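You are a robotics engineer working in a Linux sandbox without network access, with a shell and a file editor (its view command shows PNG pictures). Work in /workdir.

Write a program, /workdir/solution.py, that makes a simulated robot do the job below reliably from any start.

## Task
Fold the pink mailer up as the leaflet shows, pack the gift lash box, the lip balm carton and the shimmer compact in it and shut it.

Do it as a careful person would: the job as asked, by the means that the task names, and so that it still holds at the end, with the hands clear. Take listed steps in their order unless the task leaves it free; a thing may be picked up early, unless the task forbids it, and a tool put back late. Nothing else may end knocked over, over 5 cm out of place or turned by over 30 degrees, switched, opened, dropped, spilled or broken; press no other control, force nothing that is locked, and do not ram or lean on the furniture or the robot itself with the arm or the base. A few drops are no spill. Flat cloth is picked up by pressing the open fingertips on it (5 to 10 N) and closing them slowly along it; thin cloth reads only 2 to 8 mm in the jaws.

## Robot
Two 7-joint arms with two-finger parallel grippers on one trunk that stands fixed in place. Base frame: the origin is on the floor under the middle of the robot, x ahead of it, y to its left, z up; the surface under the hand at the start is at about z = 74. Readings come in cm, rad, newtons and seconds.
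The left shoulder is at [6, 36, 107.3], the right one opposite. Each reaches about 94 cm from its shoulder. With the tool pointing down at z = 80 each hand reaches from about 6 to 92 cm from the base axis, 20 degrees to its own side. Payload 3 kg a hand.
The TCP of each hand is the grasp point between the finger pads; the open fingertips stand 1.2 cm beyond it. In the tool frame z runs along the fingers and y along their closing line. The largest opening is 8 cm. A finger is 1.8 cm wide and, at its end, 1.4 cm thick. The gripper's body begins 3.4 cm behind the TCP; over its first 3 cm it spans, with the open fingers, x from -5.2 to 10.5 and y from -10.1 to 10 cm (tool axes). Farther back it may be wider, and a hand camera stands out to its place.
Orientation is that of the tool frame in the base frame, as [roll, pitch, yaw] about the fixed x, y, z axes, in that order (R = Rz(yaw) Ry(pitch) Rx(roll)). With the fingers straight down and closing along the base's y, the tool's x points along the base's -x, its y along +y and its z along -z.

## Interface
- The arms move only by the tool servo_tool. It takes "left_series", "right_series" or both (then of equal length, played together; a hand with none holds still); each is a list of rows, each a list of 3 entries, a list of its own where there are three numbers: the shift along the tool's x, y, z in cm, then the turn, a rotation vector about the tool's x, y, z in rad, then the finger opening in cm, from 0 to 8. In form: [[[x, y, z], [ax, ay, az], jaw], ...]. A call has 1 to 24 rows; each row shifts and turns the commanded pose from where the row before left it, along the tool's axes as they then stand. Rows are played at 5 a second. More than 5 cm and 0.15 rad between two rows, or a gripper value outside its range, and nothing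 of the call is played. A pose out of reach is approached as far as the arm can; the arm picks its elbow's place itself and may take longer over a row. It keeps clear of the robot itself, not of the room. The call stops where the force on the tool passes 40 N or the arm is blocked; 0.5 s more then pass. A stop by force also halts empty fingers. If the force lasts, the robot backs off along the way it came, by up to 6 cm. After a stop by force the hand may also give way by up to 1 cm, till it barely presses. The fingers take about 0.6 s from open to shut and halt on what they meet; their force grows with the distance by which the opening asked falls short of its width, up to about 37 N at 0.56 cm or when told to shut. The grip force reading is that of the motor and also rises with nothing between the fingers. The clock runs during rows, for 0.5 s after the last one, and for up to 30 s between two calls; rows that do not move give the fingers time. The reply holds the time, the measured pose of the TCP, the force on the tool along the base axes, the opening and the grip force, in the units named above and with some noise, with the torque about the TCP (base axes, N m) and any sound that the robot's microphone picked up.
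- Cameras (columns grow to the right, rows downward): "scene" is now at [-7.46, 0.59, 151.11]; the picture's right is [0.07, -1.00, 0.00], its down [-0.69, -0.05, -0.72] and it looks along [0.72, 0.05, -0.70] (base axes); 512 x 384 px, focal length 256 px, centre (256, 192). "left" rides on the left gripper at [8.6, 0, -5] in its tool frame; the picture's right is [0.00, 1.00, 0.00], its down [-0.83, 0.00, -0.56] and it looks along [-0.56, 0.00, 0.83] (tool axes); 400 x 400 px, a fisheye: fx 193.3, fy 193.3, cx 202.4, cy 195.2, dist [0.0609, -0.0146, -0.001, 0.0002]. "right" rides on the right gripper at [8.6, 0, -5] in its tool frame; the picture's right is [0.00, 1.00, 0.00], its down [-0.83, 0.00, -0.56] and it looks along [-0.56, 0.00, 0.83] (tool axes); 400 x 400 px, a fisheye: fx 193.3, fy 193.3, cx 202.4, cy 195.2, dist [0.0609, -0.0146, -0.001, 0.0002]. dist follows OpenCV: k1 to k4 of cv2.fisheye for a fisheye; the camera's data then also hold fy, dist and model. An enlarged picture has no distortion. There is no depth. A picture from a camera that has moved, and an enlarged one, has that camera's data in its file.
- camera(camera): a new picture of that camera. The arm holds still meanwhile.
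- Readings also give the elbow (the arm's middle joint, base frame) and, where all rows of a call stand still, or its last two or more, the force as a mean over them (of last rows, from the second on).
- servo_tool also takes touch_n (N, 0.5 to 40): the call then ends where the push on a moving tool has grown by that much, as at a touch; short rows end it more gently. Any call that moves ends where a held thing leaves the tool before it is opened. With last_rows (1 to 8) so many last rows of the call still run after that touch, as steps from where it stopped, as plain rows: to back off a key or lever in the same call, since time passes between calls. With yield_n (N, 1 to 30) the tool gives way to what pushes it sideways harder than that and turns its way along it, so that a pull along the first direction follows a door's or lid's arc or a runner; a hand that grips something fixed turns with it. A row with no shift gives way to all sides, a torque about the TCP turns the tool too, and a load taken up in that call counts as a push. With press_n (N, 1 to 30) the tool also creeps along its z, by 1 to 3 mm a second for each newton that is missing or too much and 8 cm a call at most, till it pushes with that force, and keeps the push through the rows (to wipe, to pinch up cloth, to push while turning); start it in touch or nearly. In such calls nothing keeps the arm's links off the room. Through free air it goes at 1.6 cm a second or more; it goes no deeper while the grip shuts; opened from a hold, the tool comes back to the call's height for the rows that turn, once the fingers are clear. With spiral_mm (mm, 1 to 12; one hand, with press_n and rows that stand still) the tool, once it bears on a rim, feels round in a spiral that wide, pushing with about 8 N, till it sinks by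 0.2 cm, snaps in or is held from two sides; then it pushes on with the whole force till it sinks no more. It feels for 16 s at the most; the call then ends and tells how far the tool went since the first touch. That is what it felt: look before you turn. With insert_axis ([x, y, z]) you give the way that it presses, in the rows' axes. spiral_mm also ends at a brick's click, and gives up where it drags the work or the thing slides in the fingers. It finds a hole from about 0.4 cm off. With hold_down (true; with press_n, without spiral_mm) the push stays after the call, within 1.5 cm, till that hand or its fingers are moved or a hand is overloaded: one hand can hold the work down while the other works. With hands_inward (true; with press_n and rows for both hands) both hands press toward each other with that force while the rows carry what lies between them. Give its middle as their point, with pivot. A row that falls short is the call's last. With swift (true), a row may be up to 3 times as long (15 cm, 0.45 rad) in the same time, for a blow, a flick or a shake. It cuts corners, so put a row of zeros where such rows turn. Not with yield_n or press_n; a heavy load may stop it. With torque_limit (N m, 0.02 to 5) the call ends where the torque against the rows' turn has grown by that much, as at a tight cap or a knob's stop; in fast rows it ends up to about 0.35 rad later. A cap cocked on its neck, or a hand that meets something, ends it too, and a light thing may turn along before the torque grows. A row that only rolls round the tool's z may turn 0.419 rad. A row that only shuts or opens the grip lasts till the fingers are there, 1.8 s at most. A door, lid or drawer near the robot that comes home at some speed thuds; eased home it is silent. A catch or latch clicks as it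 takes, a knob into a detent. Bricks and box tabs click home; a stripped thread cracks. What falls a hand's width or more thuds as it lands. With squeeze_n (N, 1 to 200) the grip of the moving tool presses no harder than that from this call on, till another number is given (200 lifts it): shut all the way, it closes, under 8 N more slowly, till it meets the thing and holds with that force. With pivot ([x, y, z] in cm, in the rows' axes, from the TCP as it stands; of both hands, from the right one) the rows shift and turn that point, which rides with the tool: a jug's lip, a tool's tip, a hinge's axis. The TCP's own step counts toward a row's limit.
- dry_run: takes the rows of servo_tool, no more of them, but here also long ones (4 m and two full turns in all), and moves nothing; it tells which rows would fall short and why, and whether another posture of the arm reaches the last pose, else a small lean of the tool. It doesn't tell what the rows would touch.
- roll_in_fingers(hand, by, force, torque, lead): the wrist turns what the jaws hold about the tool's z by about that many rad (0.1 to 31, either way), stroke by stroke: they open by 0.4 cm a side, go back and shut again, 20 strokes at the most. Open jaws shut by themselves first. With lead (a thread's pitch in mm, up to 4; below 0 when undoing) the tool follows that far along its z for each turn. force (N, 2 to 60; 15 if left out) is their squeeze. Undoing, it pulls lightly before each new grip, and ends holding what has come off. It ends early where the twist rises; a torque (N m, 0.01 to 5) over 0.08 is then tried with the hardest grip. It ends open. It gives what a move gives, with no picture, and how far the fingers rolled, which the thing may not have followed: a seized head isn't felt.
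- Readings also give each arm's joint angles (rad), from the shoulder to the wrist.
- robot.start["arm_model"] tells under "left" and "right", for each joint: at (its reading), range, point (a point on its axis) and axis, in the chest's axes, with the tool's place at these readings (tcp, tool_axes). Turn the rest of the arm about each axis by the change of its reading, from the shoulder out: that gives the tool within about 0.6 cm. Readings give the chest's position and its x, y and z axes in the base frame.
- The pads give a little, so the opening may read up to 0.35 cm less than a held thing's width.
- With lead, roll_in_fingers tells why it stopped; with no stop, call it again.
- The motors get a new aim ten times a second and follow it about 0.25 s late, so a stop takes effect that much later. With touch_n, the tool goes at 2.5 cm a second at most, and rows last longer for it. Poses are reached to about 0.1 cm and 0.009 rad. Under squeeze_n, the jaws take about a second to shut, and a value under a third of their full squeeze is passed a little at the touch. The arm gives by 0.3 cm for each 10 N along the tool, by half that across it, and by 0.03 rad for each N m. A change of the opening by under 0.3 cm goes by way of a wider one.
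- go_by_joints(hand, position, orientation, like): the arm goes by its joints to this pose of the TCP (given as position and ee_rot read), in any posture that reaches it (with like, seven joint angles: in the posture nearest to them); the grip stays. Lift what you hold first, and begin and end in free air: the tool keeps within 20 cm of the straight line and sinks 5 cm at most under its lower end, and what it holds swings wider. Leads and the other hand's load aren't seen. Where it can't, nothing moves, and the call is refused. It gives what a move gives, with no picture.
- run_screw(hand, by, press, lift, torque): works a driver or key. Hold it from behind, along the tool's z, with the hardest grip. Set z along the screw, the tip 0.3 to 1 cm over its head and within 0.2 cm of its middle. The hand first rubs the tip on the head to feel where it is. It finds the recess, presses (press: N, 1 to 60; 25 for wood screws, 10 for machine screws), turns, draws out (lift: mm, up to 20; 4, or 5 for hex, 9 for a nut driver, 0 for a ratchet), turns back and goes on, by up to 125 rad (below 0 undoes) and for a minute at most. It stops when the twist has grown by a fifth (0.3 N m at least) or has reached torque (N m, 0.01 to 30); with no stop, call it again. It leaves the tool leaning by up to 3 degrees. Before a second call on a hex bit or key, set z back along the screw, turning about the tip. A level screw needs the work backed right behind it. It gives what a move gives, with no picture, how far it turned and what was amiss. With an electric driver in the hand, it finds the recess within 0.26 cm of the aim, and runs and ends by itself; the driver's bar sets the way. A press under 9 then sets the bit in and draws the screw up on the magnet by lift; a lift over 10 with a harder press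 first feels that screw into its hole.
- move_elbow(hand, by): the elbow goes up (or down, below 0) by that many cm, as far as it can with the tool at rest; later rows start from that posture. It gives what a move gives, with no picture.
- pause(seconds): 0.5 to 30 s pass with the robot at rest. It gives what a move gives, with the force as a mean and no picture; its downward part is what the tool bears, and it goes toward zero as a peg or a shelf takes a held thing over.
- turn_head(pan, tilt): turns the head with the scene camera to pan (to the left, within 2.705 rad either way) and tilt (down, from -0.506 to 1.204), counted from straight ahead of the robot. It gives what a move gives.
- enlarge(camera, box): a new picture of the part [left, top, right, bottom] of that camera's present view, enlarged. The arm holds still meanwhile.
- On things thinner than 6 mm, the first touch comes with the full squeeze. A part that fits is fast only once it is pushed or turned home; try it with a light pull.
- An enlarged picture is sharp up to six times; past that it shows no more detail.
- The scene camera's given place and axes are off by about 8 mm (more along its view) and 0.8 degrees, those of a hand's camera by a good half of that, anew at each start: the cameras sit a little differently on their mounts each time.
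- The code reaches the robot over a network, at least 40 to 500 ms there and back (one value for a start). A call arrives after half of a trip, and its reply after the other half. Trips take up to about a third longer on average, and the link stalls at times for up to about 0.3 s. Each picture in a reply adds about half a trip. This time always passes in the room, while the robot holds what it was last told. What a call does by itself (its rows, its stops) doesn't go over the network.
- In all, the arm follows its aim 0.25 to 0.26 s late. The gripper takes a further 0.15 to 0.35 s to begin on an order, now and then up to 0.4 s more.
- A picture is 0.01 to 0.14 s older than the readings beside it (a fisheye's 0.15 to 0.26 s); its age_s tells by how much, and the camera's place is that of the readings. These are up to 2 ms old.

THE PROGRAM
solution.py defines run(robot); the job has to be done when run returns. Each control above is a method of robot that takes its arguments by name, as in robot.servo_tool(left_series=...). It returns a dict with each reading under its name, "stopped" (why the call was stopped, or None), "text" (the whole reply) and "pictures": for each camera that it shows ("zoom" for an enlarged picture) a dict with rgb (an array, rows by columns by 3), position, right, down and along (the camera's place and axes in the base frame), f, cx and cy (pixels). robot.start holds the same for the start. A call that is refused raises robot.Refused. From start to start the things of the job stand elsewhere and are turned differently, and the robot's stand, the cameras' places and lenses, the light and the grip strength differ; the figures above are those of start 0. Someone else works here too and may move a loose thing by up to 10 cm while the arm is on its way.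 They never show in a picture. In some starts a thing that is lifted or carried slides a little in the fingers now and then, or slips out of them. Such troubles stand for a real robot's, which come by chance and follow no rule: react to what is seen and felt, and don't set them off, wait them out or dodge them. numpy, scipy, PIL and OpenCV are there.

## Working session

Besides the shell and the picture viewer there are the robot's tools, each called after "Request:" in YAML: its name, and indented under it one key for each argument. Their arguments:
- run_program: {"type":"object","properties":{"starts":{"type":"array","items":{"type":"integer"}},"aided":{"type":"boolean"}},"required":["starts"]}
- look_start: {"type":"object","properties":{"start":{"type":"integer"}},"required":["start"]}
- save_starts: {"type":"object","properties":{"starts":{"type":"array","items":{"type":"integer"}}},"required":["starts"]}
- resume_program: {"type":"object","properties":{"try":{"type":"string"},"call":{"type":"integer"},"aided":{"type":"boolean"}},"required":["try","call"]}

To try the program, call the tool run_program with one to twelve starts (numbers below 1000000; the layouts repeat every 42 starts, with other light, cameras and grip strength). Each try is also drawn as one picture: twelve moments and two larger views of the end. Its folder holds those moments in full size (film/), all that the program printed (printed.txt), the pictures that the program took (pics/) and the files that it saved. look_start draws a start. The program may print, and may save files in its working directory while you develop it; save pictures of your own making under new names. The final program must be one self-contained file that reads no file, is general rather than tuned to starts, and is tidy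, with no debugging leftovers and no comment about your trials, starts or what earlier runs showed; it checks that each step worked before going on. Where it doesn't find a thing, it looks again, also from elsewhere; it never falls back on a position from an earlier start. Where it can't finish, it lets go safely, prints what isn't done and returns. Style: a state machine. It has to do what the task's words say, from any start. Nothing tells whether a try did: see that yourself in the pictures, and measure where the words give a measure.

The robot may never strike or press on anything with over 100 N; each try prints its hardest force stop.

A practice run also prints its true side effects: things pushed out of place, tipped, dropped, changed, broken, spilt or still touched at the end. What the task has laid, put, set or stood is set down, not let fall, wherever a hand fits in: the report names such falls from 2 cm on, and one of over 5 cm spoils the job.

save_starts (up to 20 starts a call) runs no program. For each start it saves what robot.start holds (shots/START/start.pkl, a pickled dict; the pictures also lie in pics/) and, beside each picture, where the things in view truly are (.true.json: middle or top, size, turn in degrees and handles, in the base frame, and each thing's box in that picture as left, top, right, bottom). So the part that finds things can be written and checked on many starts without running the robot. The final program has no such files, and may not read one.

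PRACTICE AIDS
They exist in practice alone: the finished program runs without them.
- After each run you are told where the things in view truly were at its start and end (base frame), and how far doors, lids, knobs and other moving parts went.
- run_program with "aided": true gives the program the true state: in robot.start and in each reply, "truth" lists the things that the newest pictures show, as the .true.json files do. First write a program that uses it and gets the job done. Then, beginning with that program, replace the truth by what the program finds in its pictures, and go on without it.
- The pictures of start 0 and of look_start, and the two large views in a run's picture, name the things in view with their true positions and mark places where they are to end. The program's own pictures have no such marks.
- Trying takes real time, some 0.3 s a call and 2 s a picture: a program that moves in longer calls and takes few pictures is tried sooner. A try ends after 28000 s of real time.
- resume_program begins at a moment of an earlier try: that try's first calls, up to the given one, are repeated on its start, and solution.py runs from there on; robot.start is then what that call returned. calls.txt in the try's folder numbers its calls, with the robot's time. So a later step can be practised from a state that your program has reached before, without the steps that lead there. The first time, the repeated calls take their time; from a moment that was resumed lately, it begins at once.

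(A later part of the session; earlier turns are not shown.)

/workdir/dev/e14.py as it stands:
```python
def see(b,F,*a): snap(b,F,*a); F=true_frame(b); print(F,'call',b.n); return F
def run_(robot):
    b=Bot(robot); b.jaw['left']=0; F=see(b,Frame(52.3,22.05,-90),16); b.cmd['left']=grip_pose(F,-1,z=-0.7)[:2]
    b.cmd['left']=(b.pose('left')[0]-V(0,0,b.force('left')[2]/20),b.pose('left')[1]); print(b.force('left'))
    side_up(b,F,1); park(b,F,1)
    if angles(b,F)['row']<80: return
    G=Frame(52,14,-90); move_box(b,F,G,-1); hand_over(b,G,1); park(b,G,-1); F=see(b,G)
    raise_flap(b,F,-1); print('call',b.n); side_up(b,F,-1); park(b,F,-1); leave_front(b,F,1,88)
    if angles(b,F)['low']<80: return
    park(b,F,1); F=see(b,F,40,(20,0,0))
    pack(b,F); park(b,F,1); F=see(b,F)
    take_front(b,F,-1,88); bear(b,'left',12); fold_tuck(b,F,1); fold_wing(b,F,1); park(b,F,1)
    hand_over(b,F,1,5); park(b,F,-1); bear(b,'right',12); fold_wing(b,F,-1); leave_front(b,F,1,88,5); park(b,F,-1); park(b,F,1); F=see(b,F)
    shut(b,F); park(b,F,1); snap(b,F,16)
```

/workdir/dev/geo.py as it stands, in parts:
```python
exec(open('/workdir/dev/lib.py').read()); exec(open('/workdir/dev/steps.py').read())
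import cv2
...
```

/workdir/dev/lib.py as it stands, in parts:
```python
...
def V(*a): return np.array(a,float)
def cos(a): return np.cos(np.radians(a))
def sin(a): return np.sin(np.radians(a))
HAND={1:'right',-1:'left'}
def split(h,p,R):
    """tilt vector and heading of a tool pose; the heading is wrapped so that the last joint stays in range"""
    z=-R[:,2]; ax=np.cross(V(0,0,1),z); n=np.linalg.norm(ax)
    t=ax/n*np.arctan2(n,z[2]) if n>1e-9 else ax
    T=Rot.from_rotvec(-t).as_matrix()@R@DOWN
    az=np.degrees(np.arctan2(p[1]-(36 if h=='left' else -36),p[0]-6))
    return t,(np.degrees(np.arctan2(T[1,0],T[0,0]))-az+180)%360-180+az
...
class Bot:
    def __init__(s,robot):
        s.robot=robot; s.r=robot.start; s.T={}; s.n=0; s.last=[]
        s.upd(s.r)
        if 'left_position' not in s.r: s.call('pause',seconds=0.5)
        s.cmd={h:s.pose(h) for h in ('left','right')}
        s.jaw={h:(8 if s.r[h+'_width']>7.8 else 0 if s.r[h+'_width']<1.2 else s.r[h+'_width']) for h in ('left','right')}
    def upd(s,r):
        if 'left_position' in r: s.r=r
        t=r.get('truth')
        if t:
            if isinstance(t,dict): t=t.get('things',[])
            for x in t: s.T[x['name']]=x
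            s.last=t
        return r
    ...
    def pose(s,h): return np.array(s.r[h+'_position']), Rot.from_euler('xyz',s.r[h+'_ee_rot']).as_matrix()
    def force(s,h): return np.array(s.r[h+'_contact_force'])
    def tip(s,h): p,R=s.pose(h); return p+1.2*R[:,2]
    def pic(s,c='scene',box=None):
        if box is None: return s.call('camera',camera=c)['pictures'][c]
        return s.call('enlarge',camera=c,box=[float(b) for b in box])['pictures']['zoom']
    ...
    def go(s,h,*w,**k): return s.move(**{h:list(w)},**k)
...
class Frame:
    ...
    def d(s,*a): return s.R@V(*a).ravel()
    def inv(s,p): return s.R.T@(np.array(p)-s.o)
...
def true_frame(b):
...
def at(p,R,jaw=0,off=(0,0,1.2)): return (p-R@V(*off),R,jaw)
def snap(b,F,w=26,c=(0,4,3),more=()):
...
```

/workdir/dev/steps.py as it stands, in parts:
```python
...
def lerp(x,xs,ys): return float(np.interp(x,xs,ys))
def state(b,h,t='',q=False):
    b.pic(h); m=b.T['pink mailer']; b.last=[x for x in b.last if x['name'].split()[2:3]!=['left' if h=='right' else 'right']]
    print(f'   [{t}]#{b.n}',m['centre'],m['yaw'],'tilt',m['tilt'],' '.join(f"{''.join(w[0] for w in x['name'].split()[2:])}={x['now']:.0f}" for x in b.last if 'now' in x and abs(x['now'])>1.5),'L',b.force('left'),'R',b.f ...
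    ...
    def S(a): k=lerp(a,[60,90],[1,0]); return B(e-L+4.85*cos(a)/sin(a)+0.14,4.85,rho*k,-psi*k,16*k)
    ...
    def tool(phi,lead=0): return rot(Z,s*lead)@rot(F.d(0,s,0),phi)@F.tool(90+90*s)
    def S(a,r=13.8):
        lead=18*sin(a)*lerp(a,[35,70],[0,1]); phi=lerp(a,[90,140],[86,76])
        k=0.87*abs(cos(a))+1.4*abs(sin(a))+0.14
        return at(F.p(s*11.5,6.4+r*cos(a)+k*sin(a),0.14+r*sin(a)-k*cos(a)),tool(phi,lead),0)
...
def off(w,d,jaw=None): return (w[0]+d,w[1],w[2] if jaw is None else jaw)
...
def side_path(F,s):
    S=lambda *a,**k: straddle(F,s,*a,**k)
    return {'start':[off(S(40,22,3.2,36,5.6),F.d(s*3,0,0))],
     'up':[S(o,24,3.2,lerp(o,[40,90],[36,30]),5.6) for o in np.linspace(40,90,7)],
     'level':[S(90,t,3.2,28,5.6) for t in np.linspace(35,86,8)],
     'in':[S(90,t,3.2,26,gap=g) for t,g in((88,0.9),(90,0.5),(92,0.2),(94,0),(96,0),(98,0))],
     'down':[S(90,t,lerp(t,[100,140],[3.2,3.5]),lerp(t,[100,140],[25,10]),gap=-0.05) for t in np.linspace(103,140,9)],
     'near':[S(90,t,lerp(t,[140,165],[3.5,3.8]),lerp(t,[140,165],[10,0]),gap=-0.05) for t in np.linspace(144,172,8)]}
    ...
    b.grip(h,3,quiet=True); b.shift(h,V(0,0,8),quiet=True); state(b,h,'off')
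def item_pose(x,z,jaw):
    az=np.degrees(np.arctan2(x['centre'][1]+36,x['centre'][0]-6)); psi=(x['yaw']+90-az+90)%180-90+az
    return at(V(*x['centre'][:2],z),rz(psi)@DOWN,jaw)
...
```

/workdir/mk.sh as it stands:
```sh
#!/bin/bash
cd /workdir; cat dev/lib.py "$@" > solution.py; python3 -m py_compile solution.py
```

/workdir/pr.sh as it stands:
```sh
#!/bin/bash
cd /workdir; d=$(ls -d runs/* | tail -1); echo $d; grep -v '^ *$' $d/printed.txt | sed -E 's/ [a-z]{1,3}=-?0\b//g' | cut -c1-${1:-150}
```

```bash
cd /workdir; ./pr.sh 220
```

```text
runs/040_start1
   snap#2 [52.4, 22.3, 74.2] -90.0 tilt 0 lfe=83 fw=87 riw=1 rwt=18 lbe=70 row=43 rfe=83 lwt=1 bw=76 rbe=73
Frame(52.38,22.26,-90.32) call 2
   (left the tool) 11 11
   [145]#7 [52.4, 22.3, 74.2] -90.0 tilt 0 riw=98 row=89 rfe=89 rwt=47 rbe=89 fw=86 bw=79 L [-0.5 -1.1  0.5] R [0.1 0.5 0.3] 
      tip [ 8.77 -1.07  3.03] w 3.54 1.9 [0.0, 0.02, 0.01]
   [1.6]#9 [52.4, 22.3, 74.2] -90.0 tilt 0 riw=114 row=90 rfe=90 rwt=51 rbe=90 fw=86 bw=81 L [ 0.6 -1.5 -0.6] R [-0.8  2.9  4.4] 
      tip [ 9.49 -0.98  2.86] w 1.92 16.6 [0.16, -0.04, 0.12]
   [0.9]#11 [52.4, 22.3, 74.2] -90.0 tilt 0 riw=122 row=90 rfe=90 rwt=56 rbe=90 fw=86 bw=82 L [-0.1 -1.7 -0.2] R [-0.4  1.1 -1.4] 
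      tip [ 9.89 -0.98  2.54] w 2.46 0.5 [0.01, 0.02, 0.03]
   [down]#13 [52.4, 22.3, 74.2] -90.0 tilt 0 riw=120 row=90 rfe=90 rwt=59 rbe=90 fw=86 bw=82 L [-1.1  0.8  1.3] R [-1.1 -1.9  3.8] 
      tip [ 9.91 -0.96  2.46] w 0.94 5.9 [0.06, -0.03, 0.02]
   [down]#15 [52.4, 22.3, 74.2] -90.0 tilt 0 row=90 riw=119 rfe=90 rwt=60 rbe=90 fw=86 bw=83 L [ 1.3  1.4 -3.5] R [-1.  -2.4  6.5] 
      tip [ 9.92 -0.94  2.29] w 0.94 4.8 [-0.02, 0.08, 0.05]
   (left the tool) 1 2
   [down]#18 [52.4, 22.4, 74.2] -90.0 tilt 0 row=90 riw=119 rfe=90 rwt=61 rbe=90 fw=86 bw=83 L [0.6 1.5 2.5] R [-2.9 -4.2 11.8] 
      tip [ 9.9  -0.91  2.27] w 0.94 5.1 [0.01, -0.18, 0.06]
   [down]#20 [52.4, 22.4, 74.2] -90.0 tilt 0 row=90 riw=117 rfe=90 rwt=62 rbe=90 fw=86 bw=83 L [ 2.1  0.3 -3. ] R [-2.7 -3.2 17.1] 
      tip [ 9.9  -0.89  2.26] w 0.94 4.6 [-0.11, 0.02, 0.06]
   [down]#22 [52.4, 22.4, 74.2] -90.0 tilt 0 row=90 riw=114 rfe=90 rwt=65 rbe=90 fw=86 bw=83 L [ 2.2  1.5 -2.7] R [-5.3 -4.5 22. ] 
      tip [ 9.88 -0.86  2.23] w 0.92 6.5 [-0.16, -0.02, 0.07]
   [down]#24 [52.4, 22.4, 74.2] -90.0 tilt 0 row=90 riw=109 rfe=90 rwt=70 rbe=90 fw=86 bw=83 L [ 3.1  2.3 -3.4] R [-6.1 -7.2 28.2] 
      tip [ 9.84 -0.84  2.18] w 0.98 7.9 [-0.25, -0.01, 0.04]
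   [down]#26 [52.4, 22.4, 74.2] -90.0 tilt 0 row=90 riw=100 rfe=90 rwt=79 rbe=90 fw=86 bw=84 L [-0.8  1.7  3.2] R [-6.8 -5.9 29.7] 
      tip [ 9.85 -0.83  2.1 ] w 1.06 9.3 [-0.36, -0.11, -0.01]
   TEXT heard: click, click
   [open]#28 [52.5, 22.8, 74.1] -89.0 tilt 0 riw=92 row=90 rfe=91 rwt=88 rbe=91 fw=86 bw=84 L [ 0.3 10.7 -0.3] R [ -5.1 -14.6  28.5] 
      tip [ 9.2  -0.61  1.99] w 3.01 0.0 [0.47, 0.03, 0.19]
   [off]#30 [52.4, 22.4, 74.2] -90.0 tilt 0 rwt=87 fw=86 riw=92 row=90 rfe=90 rbe=90 L [ 0.4 -0.3 -1. ] R [-0.8  0.5 -0.2] 
   park right [ 1.14  0.21 -0.51  2.28  0.17  0.67  0.5 ] [ 0.63  0.19 -0.    2.28  0.    0.67  0.63] [ 0.63  0.2  -0.    2.27  0.    0.68  0.63] 2.0s [ 0.04  0.   -0.02]
   snap#33 [52.4, 22.3, 74.2] -90.0 tilt 0 lfe=83 fw=86 lbe=70 lwt=1 bw=84 rfe=90 riw=92 rwt=87
```

```bash
cd /workdir
python3 - <<'E'
s=open('dev/steps.py').read()
a=s.index("     'down':[S(90,t"); e=s.index("def item_pose")
s=s[:a]+'''     'down':[S(90,t,lerp(t,[100,145],[3.2,4.4]),lerp(t,[100,145],[25,4]),gap=0.05) for t in np.linspace(103,145,11)]}
def ridge(F,s,j,z,gap=0): return at(F.p(s*(10.47+gap-max(j,0.96)/2),-1,z),F.tool(-90),j)
def press_down(b,h,n,rows=12,jaw=None,extra=None):
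    p,R=b.cmd[h]; out=p-V(6,36 if h=='left' else -36,0); out[2]=0; out/=np.linalg.norm(out); d=-0.3*n*out/22
    return b.go(h,*[(p+d*min(1,i/6)+(0 if extra is None else extra(i)),R,jaw) for i in range(1,rows+1)],press_n=n,insert_axis=[float(x) for x in R.T@V(0,0,-1)])
def side_up(b,F,s):
    h=HAND[s]
    def show(t): state(b,h,t); print('      tip',F.inv(b.tip(h)),'w',b.r[h+'_width'],b.r[h+'_finger_force'])
    b.go(h,*[w for P in side_path(F,s).values() for w in P],quiet=True); show('145')
    b.go(h,*[ridge(F,s,j,2.6,0.05) for j in (3.2,2.8,2.4,2.0,1.6,1.25,0.9,0.9,0.9)],quiet=True); show('0.9')
    b.go(h,ridge(F,s,0.9,1.6),step=0.25,quiet=True); show('touch')
    for i in range(3):
        r=press_down(b,h,30,14,extra=lambda k: F.d(-s*0.15*(k>8),0,0)); show('press')
        if 'click' in r['text']: break
    print([k for k in r if not k.startswith(('left','right'))])
    b.go(h,ridge(F,s,0.9,2.8),step=0.6,quiet=True); b.go(h,off(ridge(F,s,0.9,2.8),0,3),off(ridge(F,s,0.9,10),0,3),quiet=True); state(b,h,'off')
'''+s[e:]
open('dev/steps.py','w').write(s)
E
./mk.sh dev/steps.py dev/kin.py dev/e14.py
```

```text
(no output)
```

Request:
resume_program:
  try: "037_start1"
  call: 124
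  aided: true

```text
start 1: the program ran to its end; ended at 344 s after 25 calls; force stops 0; side effects: pr box front is still touched; picture: runs/041_start1/film.png
truly, at the start (base frame, cm): pink mailer middle [55.9, 10.0, 74.1], turned -86.0 degrees; gift lash box middle [69.8, -24.9, 75.4], turned -7.0 degrees; pink mailer inside top [56.3, 10.0, 74.3], turned -86.0 degrees; lip balm carton middle [61.1, -23.9, 75.4], turned -7.0 degrees; shimmer compact middle [52.4, -22.8, 75.4], turned -97.0 degrees; pink mailer left back ear middle [64.3, 23.5, 74.1], turned to 0.0 degrees (shut 90.0, open 0.0); pink mailer left lid wing middle [74.1, 23.0, 74.1], turned to 0.0 degrees (shut 90.0, open 0.0); pink mailer left outer wall middle [54.9, 23.4, 74.1], turned to 0.0 degrees (shut 90.0, open 0.0); pink mailer left wall top middle [54.6, 26.9, 74.1], turned to 0.0 degrees (shut 90.0, open 0.0); pink mailer left inner wall middle [54.4, 30.3, 74.1], turned to 0.0 degrees (shut 90.0, open 0.0); pink mailer back wall middle [65.5, 10.7, 74.1], turned to -0.0 degrees (shut 90.0, open 0.0); pink mailer lid middle [74.8, 11.5, 74.1], turned to 0.0 degrees (shut 90.0, open 0.0); gift board middle [61.1, -23.9, 74.3], turned -97.0 degrees; pink mailer left front ear middle [45.6, 22.1, 74.1], turned to -0.0 degrees (shut 90.0, open 0.0); pink mailer tuck flap middle [83.8, 12.2, 74.1], turned to -0.0 degrees (shut 90.0, open 0.0); pink mailer front wall middle [46.5, 9.2, 74.1], turned to 0.0 degrees (shut 90.0, open 0.0)
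truly, at the end (base frame, cm): pink mailer middle [52.2, 22.0, 74.2], turned -91.0 degrees; gift lash box middle [69.8, -24.9, 75.4], turned -7.0 degrees; pink mailer inside top [52.6, 22.0, 74.4], turned -91.0 degrees; lip balm carton middle [61.1, -23.9, 75.4], turned -7.0 degrees; shimmer compact middle [52.4, -22.8, 75.4], turned -97.0 degrees; pink mailer left front ear middle [48.6, 32.5, 77.4], turned to 82.6 degrees (shut 90.0, open 0.0); pink mailer front wall middle [45.6, 22.2, 77.4], turned to 86.0 degrees (shut 90.0, open 0.0); pink mailer left outer wall middle [52.4, 35.5, 74.2], turned to 0.7 degrees (shut 90.0, open 0.0); pink mailer left back ear middle [56.4, 32.9, 77.5], turned to 70.5 degrees (shut 90.0, open 0.0); pink mailer left wall top middle [52.5, 39.0, 74.3], turned to 1.0 degrees (shut 90.0, open 0.0); pink mailer back wall middle [58.9, 21.9, 77.3], turned to 83.5 degrees (shut 90.0, open 0.0); pink mailer right front ear middle [48.2, 11.8, 77.5], turned to 83.3 degrees (shut 90.0, open 0.0); pink mailer left inner wall middle [52.5, 42.4, 74.4], turned to 0.2 degrees (shut 90.0, open 0.0); pink mailer right wall top middle [51.9, 7.5, 79.3], turned to 40.5 degrees (shut 90.0, open 0.0); pink mailer lid middle [60.0, 21.9, 86.6], turned to 0.1 degrees (shut 90.0, open 0.0); pink mailer left lid wing middle [60.2, 33.5, 86.7], turned to 1.2 degrees (shut 90.0, open 0.0)
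truly, parts that move: pink mailer left back ear turns from 90 (shut) to 0 (open) degrees: 0 at the start, 0 to 70.5 on the way, 70.5 at the end; pink mailer left lid wing turns from 90 (shut) to 0 (open) degrees: 0 at the start, 0 to 1.2 on the way, 1.2 at the end; pink mailer left outer wall turns from 90 (shut) to 0 (open) degrees: 0 at the start, 0 to 0.8 on the way, 0.7 at the end; pink mailer left wall top turns from 90 (shut) to 0 (open) degrees: 0 at the start, 0 to 1.1 on the way, 1 at the end; pink mailer left inner wall turns from 90 (shut) to 0 (open) degrees: 0 at the start, 0 to 0.2 on the way, 0.2 at the end; pink mailer back wall turns from 90 (shut) to 0 (open) degrees: -0 at the start, -0 to 83.6 on the way, 83.5 at the end; pink mailer lid turns from 90 (shut) to 0 (open) degrees: 0 at the start, -0.1 to 0.1 on the way, 0.1 at the end; pink mailer left front ear turns from 90 (shut) to 0 (open) degrees: -0 at the start, -0 to 82.6 on the way, 82.6 at the end
```

```bash
cd /workdir; ./pr.sh 220
```

```text
runs/041_start1
   snap#2 [52.4, 22.3, 74.1] -90.0 tilt 0 lfe=83 fw=87 riw=1 rwt=18 lbe=70 row=43 rfe=83 lwt=1 bw=76 rbe=73
Frame(52.38,22.26,-90.32) call 2
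[1.  0.9 7.6]
   (left the tool) 24 24
   (left the tool) 1 1
   (left the tool) 1 1
   [145]#8 [52.4, 22.4, 74.2] -90.0 tilt 0 riw=99 row=89 rwt=45 rfe=89 rbe=89 fw=86 bw=79 L [ 0.1 -0.7  0.2] R [-0.8 -1.   3.1] 
      tip [ 8.73 -0.99  3.18] w 3.48 2.0
   [0.9]#10 [52.4, 22.3, 74.2] -90.0 tilt 0 riw=122 row=90 rfe=90 rwt=55 rbe=90 fw=86 bw=82 L [ 1.  -2.4 -0.3] R [-0.7  2.4  3.7] 
      tip [ 9.88 -1.06  2.68] w 1.15 13.5
   [touch]#12 [52.4, 22.3, 74.2] -90.0 tilt 0 riw=120 row=90 rfe=90 rwt=58 rbe=90 fw=86 bw=82 L [ 1.8 -1.7 -3.8] R [-3.1 -0.3 12.5] 
      tip [ 9.89 -0.91  2.3 ] w 0.98 5.2
#13 t=325.3 r e [0.38 0.26 0.58] 0.6d F [0.3, -2.3, 30.9] w 0.99 
   [press]#14 [52.4, 22.4, 74.2] -90.0 tilt 0 row=90 riw=109 rfe=90 rwt=69 rbe=90 fw=86 bw=83 L [-1.  -0.2  2.8] R [ 0.3 -2.3 30.9] 
      tip [ 9.87 -0.89  2.18] w 0.99 7.8
#15 t=329.4 r e [0.25 0.13 1.49] 0.4d F [7.2, 0.6, 31.9] w 0.99 
   [press]#16 [52.4, 22.3, 74.2] -90.0 tilt 0 row=90 riw=109 rfe=90 rwt=70 rbe=90 fw=86 bw=83 L [ 1.5 -1.2 -2.7] R [ 7.2  0.6 31.9] 
      tip [ 9.89 -0.92  2.17] w 0.99 7.6
#17 t=333.4 r e [0.09 0.05 1.52] 0.2d F [10.0, 3.4, 29.0] w 1.01 
   [press]#18 [52.3, 22.2, 74.2] -91.0 tilt 0 row=90 riw=109 rfe=90 rwt=70 rbe=90 fw=86 bw=83 L [-2.5 -2.6  4.4] R [10.   3.4 29. ] 
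      tip [ 9.99 -1.11  2.19] w 1.01 6.8
['stopped', 'text', 'time_s', 'chest position', 'chest axes', 'head pan, tilt', 'truth', 'pictures']
   (left the tool) 4 4
   [off]#22 [52.2, 22.0, 74.2] -91.0 tilt 0 riw=70 fw=86 rwt=40 rfe=84 rbe=82 row=50 L [-0.3  0.3  0.4] R [-0.4  0.3 -0.2] 
   park right [ 1.1   0.22 -0.47  2.27  0.16  0.68  0.51] [ 0.63  0.19 -0.    2.28  0.    0.67  0.63] [0.62 0.19 0.   2.28 0.   0.67 0.63] 1.9s [-0.02  0.01  0.  ]
   snap#25 [52.2, 22.0, 74.2] -91.0 tilt 0 lfe=83 fw=86 low=1 lbe=70 lwt=1 bw=84 rfe=83 rwt=40 riw=70
```

```bash
cd /workdir && python3 - <<'E'
s=open('dev/steps.py').read()
a=s.index("    b.go(h,ridge(F,s,0.9,1.6),step=0.25"); e=s.index("def item_pose")
s=s[:a]+'''    out=F.p(s*10,0,0)-V(6,-36*s,74); out/=np.linalg.norm(out)
    def P(z,jaw=0.9): return off(ridge(F,s,0.9,z),-out*0.2*max(0,2.2-z),jaw)
    for z in (0.65,0.4):
        b.go(h,P(2.2),P(z),*[P(z)]*4,step=0.2,quiet=True); show('press')
        r=b.go(h,*[P(z,1.7)]*8,quiet=True); show('loose')
        if 'click' in b.heard: break
        b.go(h,P(2.7,1.7),P(2.7),P(2.7),P(2.7),P(2.7),step=0.5,quiet=True); show('again')
    b.go(h,P(2.8,3),P(10,3),quiet=True); state(b,h,'off'); b.heard=''
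'''+s[e:]
open('dev/steps.py','w').write(s)
s=open('dev/lib.py').read()
s=s.replace("s.n=0; s.last=[]","s.n=0; s.last=[]; s.heard=''")
s=s.replace("        t=r.get('truth')\n","        for l in r.get('text','').split('\\n'):\n            if l.startswith('heard'): s.heard+=l; print('   HEARD',s.n,l)\n        t=r.get('truth')\n")
open('dev/lib.py','w').write(s)
E
./mk.sh dev/steps.py dev/kin.py dev/e14.py
```

```text
(no output)
```

Request:
resume_program:
  try: "037_start1"
  call: 124
  aided: true

```text
start 1: the program ran to its end; ended at 332 s after 18 calls; force stops 1, the hardest at 44 N; side effects: pr box front is still touched; pr box right side is still touched; pr box right inner is still touched; pr box right roll is still touched; picture: runs/042_start1/film.png
truly, at the start (base frame, cm): pink mailer middle [55.9, 10.0, 74.1], turned -86.0 degrees; gift lash box middle [69.8, -24.9, 75.4], turned -7.0 degrees; pink mailer inside top [56.3, 10.0, 74.3], turned -86.0 degrees; lip balm carton middle [61.1, -23.9, 75.4], turned -7.0 degrees; shimmer compact middle [52.4, -22.8, 75.4], turned -97.0 degrees; pink mailer left back ear middle [64.3, 23.5, 74.1], turned to 0.0 degrees (shut 90.0, open 0.0); pink mailer left lid wing middle [74.1, 23.0, 74.1], turned to 0.0 degrees (shut 90.0, open 0.0); pink mailer left outer wall middle [54.9, 23.4, 74.1], turned to 0.0 degrees (shut 90.0, open 0.0); pink mailer left wall top middle [54.6, 26.9, 74.1], turned to 0.0 degrees (shut 90.0, open 0.0); pink mailer left inner wall middle [54.4, 30.3, 74.1], turned to 0.0 degrees (shut 90.0, open 0.0); pink mailer back wall middle [65.5, 10.7, 74.1], turned to -0.0 degrees (shut 90.0, open 0.0); pink mailer lid middle [74.8, 11.5, 74.1], turned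 to 0.0 degrees (shut 90.0, open 0.0); gift board middle [61.1, -23.9, 74.3], turned -97.0 degrees; pink mailer left front ear middle [45.6, 22.1, 74.1], turned to -0.0 degrees (shut 90.0, open 0.0); pink mailer tuck flap middle [83.8, 12.2, 74.1], turned to -0.0 degrees (shut 90.0, open 0.0); pink mailer front wall middle [46.5, 9.2, 74.1], turned to 0.0 degrees (shut 90.0, open 0.0)
truly, at the end (base frame, cm): pink mailer middle [52.4, 22.3, 74.2], turned -90.0 degrees; gift lash box middle [69.8, -24.9, 75.4], turned -7.0 degrees; pink mailer inside top [52.8, 22.3, 74.3], turned -90.0 degrees; lip balm carton middle [61.1, -23.9, 75.4], turned -7.0 degrees; pink mailer right outer wall middle [52.4, 12.0, 77.3], turned to 90.1 degrees (shut 90.0, open 0.0); pink mailer right inner wall middle [52.4, 12.6, 77.6], turned to 112.5 degrees (shut 90.0, open 0.0); pink mailer right front ear middle [48.7, 12.3, 77.4], turned to 89.7 degrees (shut 90.0, open 0.0); pink mailer right wall top middle [52.4, 12.3, 80.6], turned to 67.3 degrees (shut 90.0, open 0.0); pink mailer right back ear middle [56.3, 12.3, 77.5], turned to 89.7 degrees (shut 90.0, open 0.0); pink mailer left front ear middle [48.7, 32.7, 77.4], turned to 82.6 degrees (shut 90.0, open 0.0); pink mailer front wall middle [45.8, 22.3, 77.3], turned to 86.0 degrees (shut 90.0, open 0.0); pink mailer left outer wall middle [52.5, 35.8, 74.2], turned to 0.2 degrees (shut 90.0, open 0.0); pink mailer left back ear middle [56.5, 33.2, 77.5], turned to 70.5 degrees (shut 90.0, open 0.0); pink mailer back wall middle [59.2, 22.3, 77.3], turned to 83.5 degrees (shut 90.0, open 0.0); pink mailer right lid wing middle [60.3, 10.7, 86.7], turned to 0.0 degrees (shut 90.0, open 0.0); pink mailer left wall top middle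 [52.5, 39.3, 74.3], turned to 1.0 degrees (shut 90.0, open 0.0)
truly, parts that move: pink mailer left back ear turns from 90 (shut) to 0 (open) degrees: 0 at the start, 0 to 70.5 on the way, 70.5 at the end; pink mailer left lid wing turns from 90 (shut) to 0 (open) degrees: 0 at the start, 0 to 0 on the way, 0 at the end; pink mailer left outer wall turns from 90 (shut) to 0 (open) degrees: 0 at the start, 0 to 0.3 on the way, 0.2 at the end; pink mailer left wall top turns from 90 (shut) to 0 (open) degrees: 0 at the start, 0 to 1.1 on the way, 1 at the end; pink mailer left inner wall turns from 90 (shut) to 0 (open) degrees: 0 at the start, 0 to 0.2 on the way, 0.2 at the end; pink mailer back wall turns from 90 (shut) to 0 (open) degrees: -0 at the start, -0 to 83.5 on the way, 83.5 at the end; pink mailer lid turns from 90 (shut) to 0 (open) degrees: 0 at the start, -0.1 to 0 on the way, -0.1 at the end; pink mailer left front ear turns from 90 (shut) to 0 (open) degrees: -0 at the start, -0 to 82.6 on the way, 82.6 at the end
```

```bash
cd /workdir; ./pr.sh 220
```

```text
runs/042_start1
   snap#2 [52.4, 22.3, 74.2] -90.0 tilt 0 lfe=83 fw=87 riw=1 rwt=18 lbe=70 row=43 rfe=83 lwt=1 bw=76 rbe=73
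Frame(52.38,22.26,-90.32) call 2
[1.  0.9 7.6]
   (left the tool) 1 1
   [145]#7 [52.4, 22.3, 74.2] -90.0 tilt 0 riw=99 row=89 rwt=46 rfe=89 rbe=89 fw=87 bw=79 L [ 0.5  0.  -1.3] R [-0.3  0.2  3.9] 
      tip [ 8.77 -1.03  3.12] w 3.52 0.5
   (left the tool) 1 9
   [0.9]#10 [52.4, 22.2, 74.2] -90.0 tilt 0 riw=118 row=90 rfe=90 rwt=55 rbe=90 fw=86 bw=81 L [ 1.1 -1.8 -0.2] R [-0.7  1.1  4.2] 
      tip [ 9.82 -1.06  2.79] w 1.39 26.0
   (left the tool) 3 15
   [press]#13 [52.4, 22.3, 74.2] -90.0 tilt 0 row=90 riw=109 rfe=90 rwt=70 rbe=90 fw=86 bw=83 L [ 1.1 -1.1 -0.5] R [-4.8 -3.3 30.4] 
      tip [ 9.96 -0.95  2.2 ] w 0.98 6.3
   off right [0.27 0.27 1.61] [1.114, 0.81, -0.319, 1.723, 0.367, 0.663, 0.602]
#14 t=326.6 r e [0.27 0.27 1.61] 0.5d F [-1.1, 1.7, 1.1] w 1.75 
   [loose]#15 [52.4, 22.3, 74.2] -90.0 tilt 0 row=90 riw=109 rfe=90 rwt=65 rbe=90 fw=86 bw=84 L [ 0.  -0.9 -0.6] R [-1.1  1.7  1.1] 
      tip [ 9.94 -0.93  2.26] w 1.75 0.7
   [again]#17 [52.4, 22.2, 74.2] -90.0 tilt 0 riw=107 row=90 rfe=90 rwt=70 rbe=90 fw=86 bw=84 L [ 0.  -3.   0.5] R [ 1.5  5.1 18.6] 
      tip [ 9.96 -1.    2.17] w 1.14 11.4
#18 t=332.2 r e [0.3  0.24 1.81] 0.6d F [-1.8, -1.1, 3.1] w 0.93 stopped in row 9 (right hand): the force on the tool passed its limit 
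xes: [[1.0, 0.0, -0.0001], [0.0, 1.0, 0.0001], [0.0001, -0.0001, 1.0]]
head pan, tilt: [-0.014, 0.831]
stops so far: 1, the hardest at 44 N
stopped in row 9 (right hand): the force on the tool passed its limit at 44 N (the readings are from after the stop); the commanded pose is now the measured one
ABORT
```

```bash
cd /workdir && ls runs/040_start1/pics | tail -8; ls runs/0{03,04,05,06}*/pics | head -40; python3 - <<'E'
from PIL import Image
import glob
f=sorted(glob.glob('runs/040_start1/pics/*zoom.png'))[-1]; print(f)
a=Image.open(f).convert('RGB').resize((1024,768),Image.LANCZOS)
b=Image.open('runs/037_start1/pics/158_zoom.png').convert('RGB').crop((260,160,388,256)).resize((1024,768),Image.LANCZOS)
W=Image.new('RGB',(2048,768)); W.paste(a,(0,0)); W.paste(b,(1024,0)); W.save('/tmp/m.png')
E
```

```text
188_right.json
188_right.png
190_right.json
190_right.png
192_right.json
192_right.png
195_zoom.json
195_zoom.png
runs/003_start1/pics:
000_left.json
000_left.png
000_right.json
000_right.png
000_scene.json
000_scene.png
003_scene.json
003_scene.png
004_zoom.json
004_zoom.png
005_zoom.json
005_zoom.png
006_zoom.json
006_zoom.png
007_zoom.json
007_zoom.png
008_zoom.json
008_zoom.png
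009_zoom.json
009_zoom.png

runs/004_start1/pics:
000_left.json
000_left.png
000_right.json
000_right.png
000_scene.json
000_scene.png
004_left.json
004_left.png
005_zoom.json
005_zoom.png
007_zoom.json
007_zoom.png
010_zoom.json
010_zoom.png
015_scene.json
015_scene.png
016_zoom.json
runs/040_start1/pics/195_zoom.png
```

View /tmp/m.png

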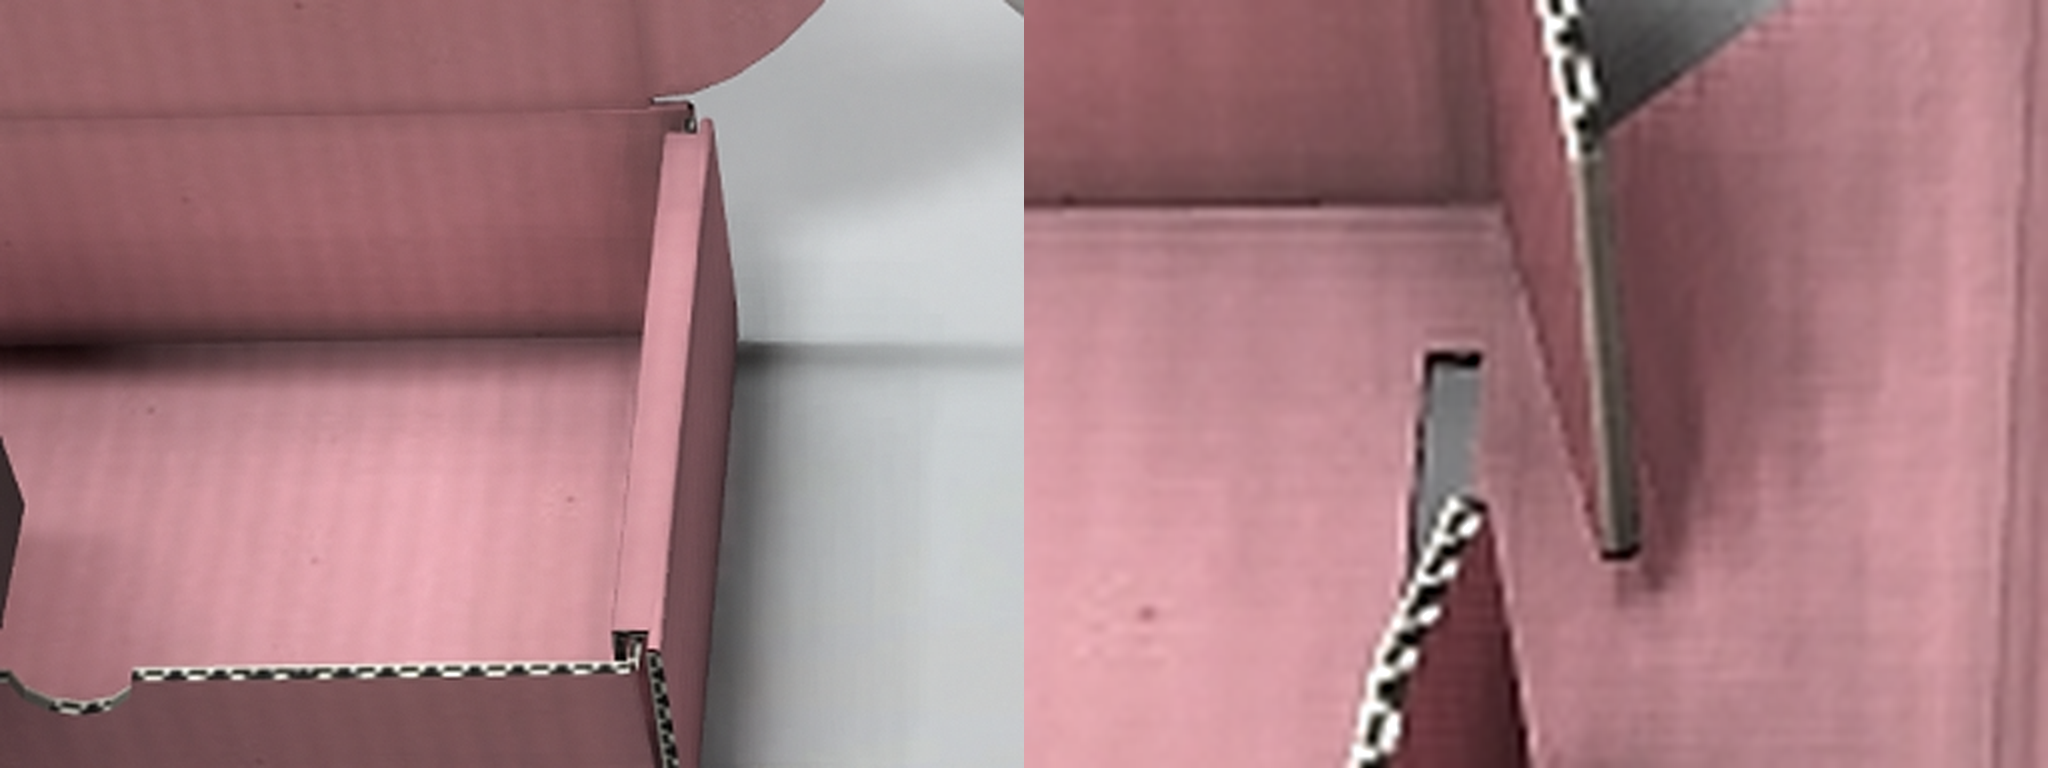

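```bash
cd /workdir && python3 - <<'E'
s=open('dev/steps.py').read()
a=s.index("    def P(z,jaw=0.9): return off(ridge"); e=s.index("def item_pose")
s=s[:a]+'''    def P(z,jaw=0.9,x=0): return off(ridge(F,s,0.9,z),-out*0.2*max(0,2.2-z)-F.d(s*x,0,0),jaw)
    b.go(h,P(2.2),P(1.15,x=0.25),P(1.15,x=0.3),step=0.2,quiet=True); show('A')
    b.go(h,P(0.65,x=0.65),*[P(0.65,x=0.65+0.01*k) for k in range(5)],step=0.15,quiet=True); show('B')
    if 'click' not in b.heard: b.go(h,*[P(0.6,1.3,0.7+0.02*k) for k in range(8)],quiet=True); show('C')
    b.go(h,P(2.4,b.jaw[h]),step=0.6,quiet=True); b.go(h,P(2.8,3),P(10,3),quiet=True); state(b,h,'off'); b.heard=''
'''+s[e:]
open('dev/steps.py','w').write(s)
E
./mk.sh dev/steps.py dev/kin.py dev/e14.py
```

```text
(no output)
```

Request:
resume_program:
  try: "037_start1"
  call: 124
  aided: true

```text
start 1: the program ran to its end; ended at 336 s after 21 calls; force stops 0; side effects: pr box front is still touched; picture: runs/043_start1/film.png
truly, at the start (base frame, cm): pink mailer middle [55.9, 10.0, 74.1], turned -86.0 degrees; gift lash box middle [69.8, -24.9, 75.4], turned -7.0 degrees; pink mailer inside top [56.3, 10.0, 74.3], turned -86.0 degrees; lip balm carton middle [61.1, -23.9, 75.4], turned -7.0 degrees; shimmer compact middle [52.4, -22.8, 75.4], turned -97.0 degrees; pink mailer left back ear middle [64.3, 23.5, 74.1], turned to 0.0 degrees (shut 90.0, open 0.0); pink mailer left lid wing middle [74.1, 23.0, 74.1], turned to 0.0 degrees (shut 90.0, open 0.0); pink mailer left outer wall middle [54.9, 23.4, 74.1], turned to 0.0 degrees (shut 90.0, open 0.0); pink mailer left wall top middle [54.6, 26.9, 74.1], turned to 0.0 degrees (shut 90.0, open 0.0); pink mailer left inner wall middle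 [54.4, 30.3, 74.1], turned to 0.0 degrees (shut 90.0, open 0.0); pink mailer back wall middle [65.5, 10.7, 74.1], turned to -0.0 degrees (shut 90.0, open 0.0); pink mailer lid middle [74.8, 11.5, 74.1], turned to 0.0 degrees (shut 90.0, open 0.0); gift board middle [61.1, -23.9, 74.3], turned -97.0 degrees; pink mailer left front ear middle [45.6, 22.1, 74.1], turned to -0.0 degrees (shut 90.0, open 0.0); pink mailer tuck flap middle [83.8, 12.2, 74.1], turned to -0.0 degrees (shut 90.0, open 0.0); pink mailer front wall middle [46.5, 9.2, 74.1], turned to 0.0 degrees (shut 90.0, open 0.0)
truly, at the end (base frame, cm): pink mailer middle [52.4, 22.2, 74.2], turned -90.0 degrees; gift lash box middle [69.8, -24.9, 75.4], turned -7.0 degrees; pink mailer inside top [52.8, 22.2, 74.3], turned -90.0 degrees; lip balm carton middle [61.1, -23.9, 75.4], turned -7.0 degrees; shimmer compact middle [52.4, -22.8, 75.4], turned -97.0 degrees; pink mailer left front ear middle [48.7, 32.6, 77.4], turned to 82.6 degrees (shut 90.0, open 0.0); pink mailer front wall middle [45.8, 22.2, 77.3], turned to 86.4 degrees (shut 90.0, open 0.0); pink mailer left outer wall middle [52.4, 35.7, 74.2], turned to 0.5 degrees (shut 90.0, open 0.0); pink mailer left back ear middle [56.5, 33.1, 77.5], turned to 70.5 degrees (shut 90.0, open 0.0); pink mailer left wall top middle [52.5, 39.2, 74.2], turned to 1.0 degrees (shut 90.0, open 0.0); pink mailer back wall middle [59.1, 22.2, 77.3], turned to 83.5 degrees (shut 90.0, open 0.0); pink mailer right front ear middle [48.6, 11.9, 77.4], turned to 83.8 degrees (shut 90.0, open 0.0); pink mailer left inner wall middle [52.5, 42.6, 74.3], turned to 0.2 degrees (shut 90.0, open 0.0); pink mailer lid middle [60.2, 22.2, 86.6], turned to 0.0 degrees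 (shut 90.0, open 0.0); pink mailer left lid wing middle [60.2, 33.7, 86.7], turned to 1.2 degrees (shut 90.0, open 0.0); pink mailer right wall top middle [52.3, 7.7, 79.3], turned to 38.5 degrees (shut 90.0, open 0.0)
truly, parts that move: pink mailer left back ear turns from 90 (shut) to 0 (open) degrees: 0 at the start, 0 to 70.5 on the way, 70.5 at the end; pink mailer left lid wing turns from 90 (shut) to 0 (open) degrees: 0 at the start, 0 to 1.2 on the way, 1.2 at the end; pink mailer left outer wall turns from 90 (shut) to 0 (open) degrees: 0 at the start, 0 to 0.5 on the way, 0.5 at the end; pink mailer left wall top turns from 90 (shut) to 0 (open) degrees: 0 at the start, 0 to 1.1 on the way, 1 at the end; pink mailer left inner wall turns from 90 (shut) to 0 (open) degrees: 0 at the start, 0 to 0.2 on the way, 0.2 at the end; pink mailer back wall turns from 90 (shut) to 0 (open) degrees: -0 at the start, -0 to 83.6 on the way, 83.5 at the end; pink mailer lid turns from 90 (shut) to 0 (open) degrees: 0 at the start, -0.1 to 0 on the way, 0 at the end; pink mailer left front ear turns from 90 (shut) to 0 (open) degrees: -0 at the start, -0 to 82.6 on the way, 82.6 at the end
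```

```bash
cd /workdir; ./pr.sh 220
```

```text
runs/043_start1
   snap#2 [52.4, 22.3, 74.2] -90.0 tilt 0 lfe=83 fw=87 riw=1 rwt=18 lbe=70 row=43 rfe=83 lwt=1 bw=76 rbe=73
Frame(52.38,22.26,-90.32) call 2
[1.  0.9 7.6]
   [145]#6 [52.4, 22.2, 74.1] -90.0 tilt 0 riw=100 row=89 rfe=89 rwt=45 rbe=89 fw=87 bw=79 L [1.5 0.2 7.3] R [-0.3  1.3  0.4] 
      tip [ 8.83 -1.08  3.09] w 4.91 0.8
   [0.9]#8 [52.4, 22.2, 74.1] -90.0 tilt 0 riw=117 row=90 rfe=90 rwt=55 rbe=90 fw=87 bw=81 L [ 0.1 -2.3  9.5] R [-2.4  2.5  4.4] 
      tip [ 9.91 -1.06  2.84] w 1.34 24.0
   (left the tool) 7 10
   [A]#11 [52.4, 22.2, 74.2] -90.0 tilt 0 riw=119 row=90 rfe=90 rwt=59 rbe=90 fw=86 bw=83 L [ 0.5  1.8 -0.3] R [-2.9 -9.2 22.1] 
      tip [ 9.98 -0.88  2.3 ] w 1.0 8.3
   [B]#13 [52.4, 22.3, 74.2] -90.0 tilt 0 riw=110 row=90 rfe=90 rwt=67 rbe=90 fw=86 bw=83 L [ 1.6  3.9 -4.1] R [ -4.1 -15.   32.5] 
      tip [ 9.84 -0.83  2.21] w 1.1 12.1
   [C]#15 [52.4, 22.4, 74.1] -90.0 tilt 0 riw=108 row=90 rfe=91 rwt=69 rbe=90 fw=86 bw=84 L [ 0.4  6.5 -0.8] R [ -1.2 -13.9  28.9] 
      tip [ 9.66 -0.79  2.18] w 1.36 1.5
   [off]#18 [52.4, 22.2, 74.2] -90.0 tilt 0 riw=70 fw=86 rwt=38 rfe=84 row=50 rbe=82 L [ 0.6 -0.2  0.8] R [ 0.6  0.3 -0.9] 
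   park right [ 1.16  0.22 -0.53  2.28  0.17  0.68  0.51] [ 0.63  0.19 -0.    2.28  0.    0.67  0.63] [0.63 0.19 0.   2.27 0.   0.68 0.63] 2.7s [ 0.01 -0.01 -0.02]
   snap#21 [52.4, 22.2, 74.2] -90.0 tilt 0 lfe=83 fw=86 lbe=70 lwt=1 bw=84 rfe=84 rwt=38 riw=70
```

```bash
cd /workdir && cat > dev/e15.py <<'E'
def see(b,F,*a): snap(b,F,*a); F=true_frame(b); print(F,'call',b.n); return F
def run_(robot):
    b=Bot(robot); b.jaw['left']=0; F=see(b,Frame(52.3,22.05,-90),16)
    b.cmd['left']=(b.pose('left')[0]-V(0,0,b.force('left')[2]/20),b.pose('left')[1])
    h='right'; s=1
    def show(t):
        b.pic(h); o,w,i=[b.T['pink mailer right '+n]['now'] for n in('outer wall','wall top','inner wall')]
        x=10.33+6.3*cos(o)+0.68*cos(o+w)+6.42*cos(o+w+i); z=0.14+6.3*sin(o)+0.68*sin(o+w)+6.42*sin(o+w+i)
        print(f'{t} #{b.n} o={o} w={w} i={i} tab x={x:.3f} z={z:.3f} bw={b.T["pink mailer back wall"]["now"]} tip',F.inv(b.tip(h)),'w',b.r[h+'_width'],b.r[h+'_finger_force'],'F',F.R.T@b.force(h))
    b.go(h,*[w for P in side_path(F,s).values() for w in P],quiet=True)
    b.go(h,*[ridge(F,s,j,2.6,0.05) for j in (3.2,2.8,2.4,2.0,1.6,1.25)],*[ridge(F,s,0.5,2.6)]*5,quiet=True); show('tight')
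    out=F.p(s*10,0,0)-V(6,-36*s,74); out/=np.linalg.norm(out)
    def P(z,jaw,x=0): return off(ridge(F,s,0.9,z),-out*0.2*max(0,2.2-z)-F.d(s*x,0,0),jaw)
    for j in (0.5,1.05,0.7,1.0):
        b.go(h,*[P(2.6-0.01*k,j) for k in range(8)],quiet=True); show(f'j={j}')
        for z,x in ((1.3,0),(0.9,0),(0.55,0),(0.55,0.25),(0.55,-0.2)):
            b.go(h,P(z,j,x),step=0.15,quiet=True); show(f'   z={z} x={x}')
            if 'click' in b.heard: break
        if 'click' in b.heard: break
        b.go(h,P(2.6,j),step=0.6,quiet=True)
    b.go(h,P(2.4,b.jaw[h]),step=0.6,quiet=True); b.go(h,P(2.8,3),P(10,3),quiet=True); show('off')
E
./mk.sh dev/steps.py dev/kin.py dev/e15.py
```

```text
(no output)
```

Request:
resume_program:
  try: "037_start1"
  call: 124
  aided: true

```text
start 1: the program ran to its end; ended at 363 s after 47 calls; force stops 0; side effects: pr box front is still touched; picture: runs/044_start1/film.png
truly, at the start (base frame, cm): pink mailer middle [55.9, 10.0, 74.1], turned -86.0 degrees; gift lash box middle [69.8, -24.9, 75.4], turned -7.0 degrees; pink mailer inside top [56.3, 10.0, 74.3], turned -86.0 degrees; lip balm carton middle [61.1, -23.9, 75.4], turned -7.0 degrees; shimmer compact middle [52.4, -22.8, 75.4], turned -97.0 degrees; pink mailer left back ear middle [64.3, 23.5, 74.1], turned to 0.0 degrees (shut 90.0, open 0.0); pink mailer left lid wing middle [74.1, 23.0, 74.1], turned to 0.0 degrees (shut 90.0, open 0.0); pink mailer left outer wall middle [54.9, 23.4, 74.1], turned to 0.0 degrees (shut 90.0, open 0.0); pink mailer left wall top middle [54.6, 26.9, 74.1], turned to 0.0 degrees (shut 90.0, open 0.0); pink mailer left inner wall middle [54.4, 30.3, 74.1], turned to 0.0 degrees (shut 90.0, open 0.0);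 pink mailer back wall middle [65.5, 10.7, 74.1], turned to -0.0 degrees (shut 90.0, open 0.0); pink mailer lid middle [74.8, 11.5, 74.1], turned to 0.0 degrees (shut 90.0, open 0.0); gift board middle [61.1, -23.9, 74.3], turned -97.0 degrees; pink mailer left front ear middle [45.6, 22.1, 74.1], turned to -0.0 degrees (shut 90.0, open 0.0); pink mailer tuck flap middle [83.8, 12.2, 74.1], turned to -0.0 degrees (shut 90.0, open 0.0); pink mailer front wall middle [46.5, 9.2, 74.1], turned to 0.0 degrees (shut 90.0, open 0.0)
truly, at the end (base frame, cm): pink mailer middle [52.3, 22.2, 74.2], turned -90.0 degrees; gift lash box middle [69.8, -24.9, 75.4], turned -7.0 degrees; pink mailer inside top [52.7, 22.2, 74.4], turned -90.0 degrees; lip balm carton middle [61.1, -23.9, 75.4], turned -7.0 degrees; shimmer compact middle [52.4, -22.8, 75.4], turned -97.0 degrees; pink mailer right wall top middle [52.3, 12.2, 80.7], turned to 78.8 degrees (shut 90.0, open 0.0); pink mailer left front ear middle [48.7, 32.6, 77.4], turned to 82.5 degrees (shut 90.0, open 0.0); pink mailer front wall middle [45.8, 22.3, 77.4], turned to 86.5 degrees (shut 90.0, open 0.0); pink mailer right inner wall middle [52.3, 12.6, 77.6], turned to 100.5 degrees (shut 90.0, open 0.0); pink mailer right outer wall middle [52.3, 11.9, 77.5], turned to 89.6 degrees (shut 90.0, open 0.0); pink mailer right front ear middle [48.6, 12.2, 77.5], turned to 89.5 degrees (shut 90.0, open 0.0); pink mailer right back ear middle [56.1, 12.2, 77.6], turned to 89.5 degrees (shut 90.0, open 0.0); pink mailer right lid wing middle [60.0, 10.7, 86.9], turned to 0.0 degrees (shut 90.0, open 0.0); pink mailer left outer wall middle [52.4, 35.7, 74.2], turned to 0.8 degrees (shut 90.0, open 0.0); pink mailer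 left back ear middle [56.4, 33.1, 77.4], turned to 70.5 degrees (shut 90.0, open 0.0); pink mailer lid middle [60.1, 22.2, 86.7], turned to -0.1 degrees (shut 90.0, open 0.0)
truly, parts that move: pink mailer left back ear turns from 90 (shut) to 0 (open) degrees: 0 at the start, 0 to 70.5 on the way, 70.5 at the end; pink mailer left lid wing turns from 90 (shut) to 0 (open) degrees: 0 at the start, 0 to 0 on the way, 0 at the end; pink mailer left outer wall turns from 90 (shut) to 0 (open) degrees: 0 at the start, 0 to 0.8 on the way, 0.8 at the end; pink mailer left wall top turns from 90 (shut) to 0 (open) degrees: 0 at the start, 0 to 1.1 on the way, 1 at the end; pink mailer left inner wall turns from 90 (shut) to 0 (open) degrees: 0 at the start, 0 to 0.2 on the way, 0.2 at the end; pink mailer back wall turns from 90 (shut) to 0 (open) degrees: -0 at the start, -0 to 84.1 on the way, 84.1 at the end; pink mailer lid turns from 90 (shut) to 0 (open) degrees: 0 at the start, -0.1 to 0 on the way, -0.1 at the end; pink mailer left front ear turns from 90 (shut) to 0 (open) degrees: -0 at the start, -0 to 82.6 on the way, 82.5 at the end
```

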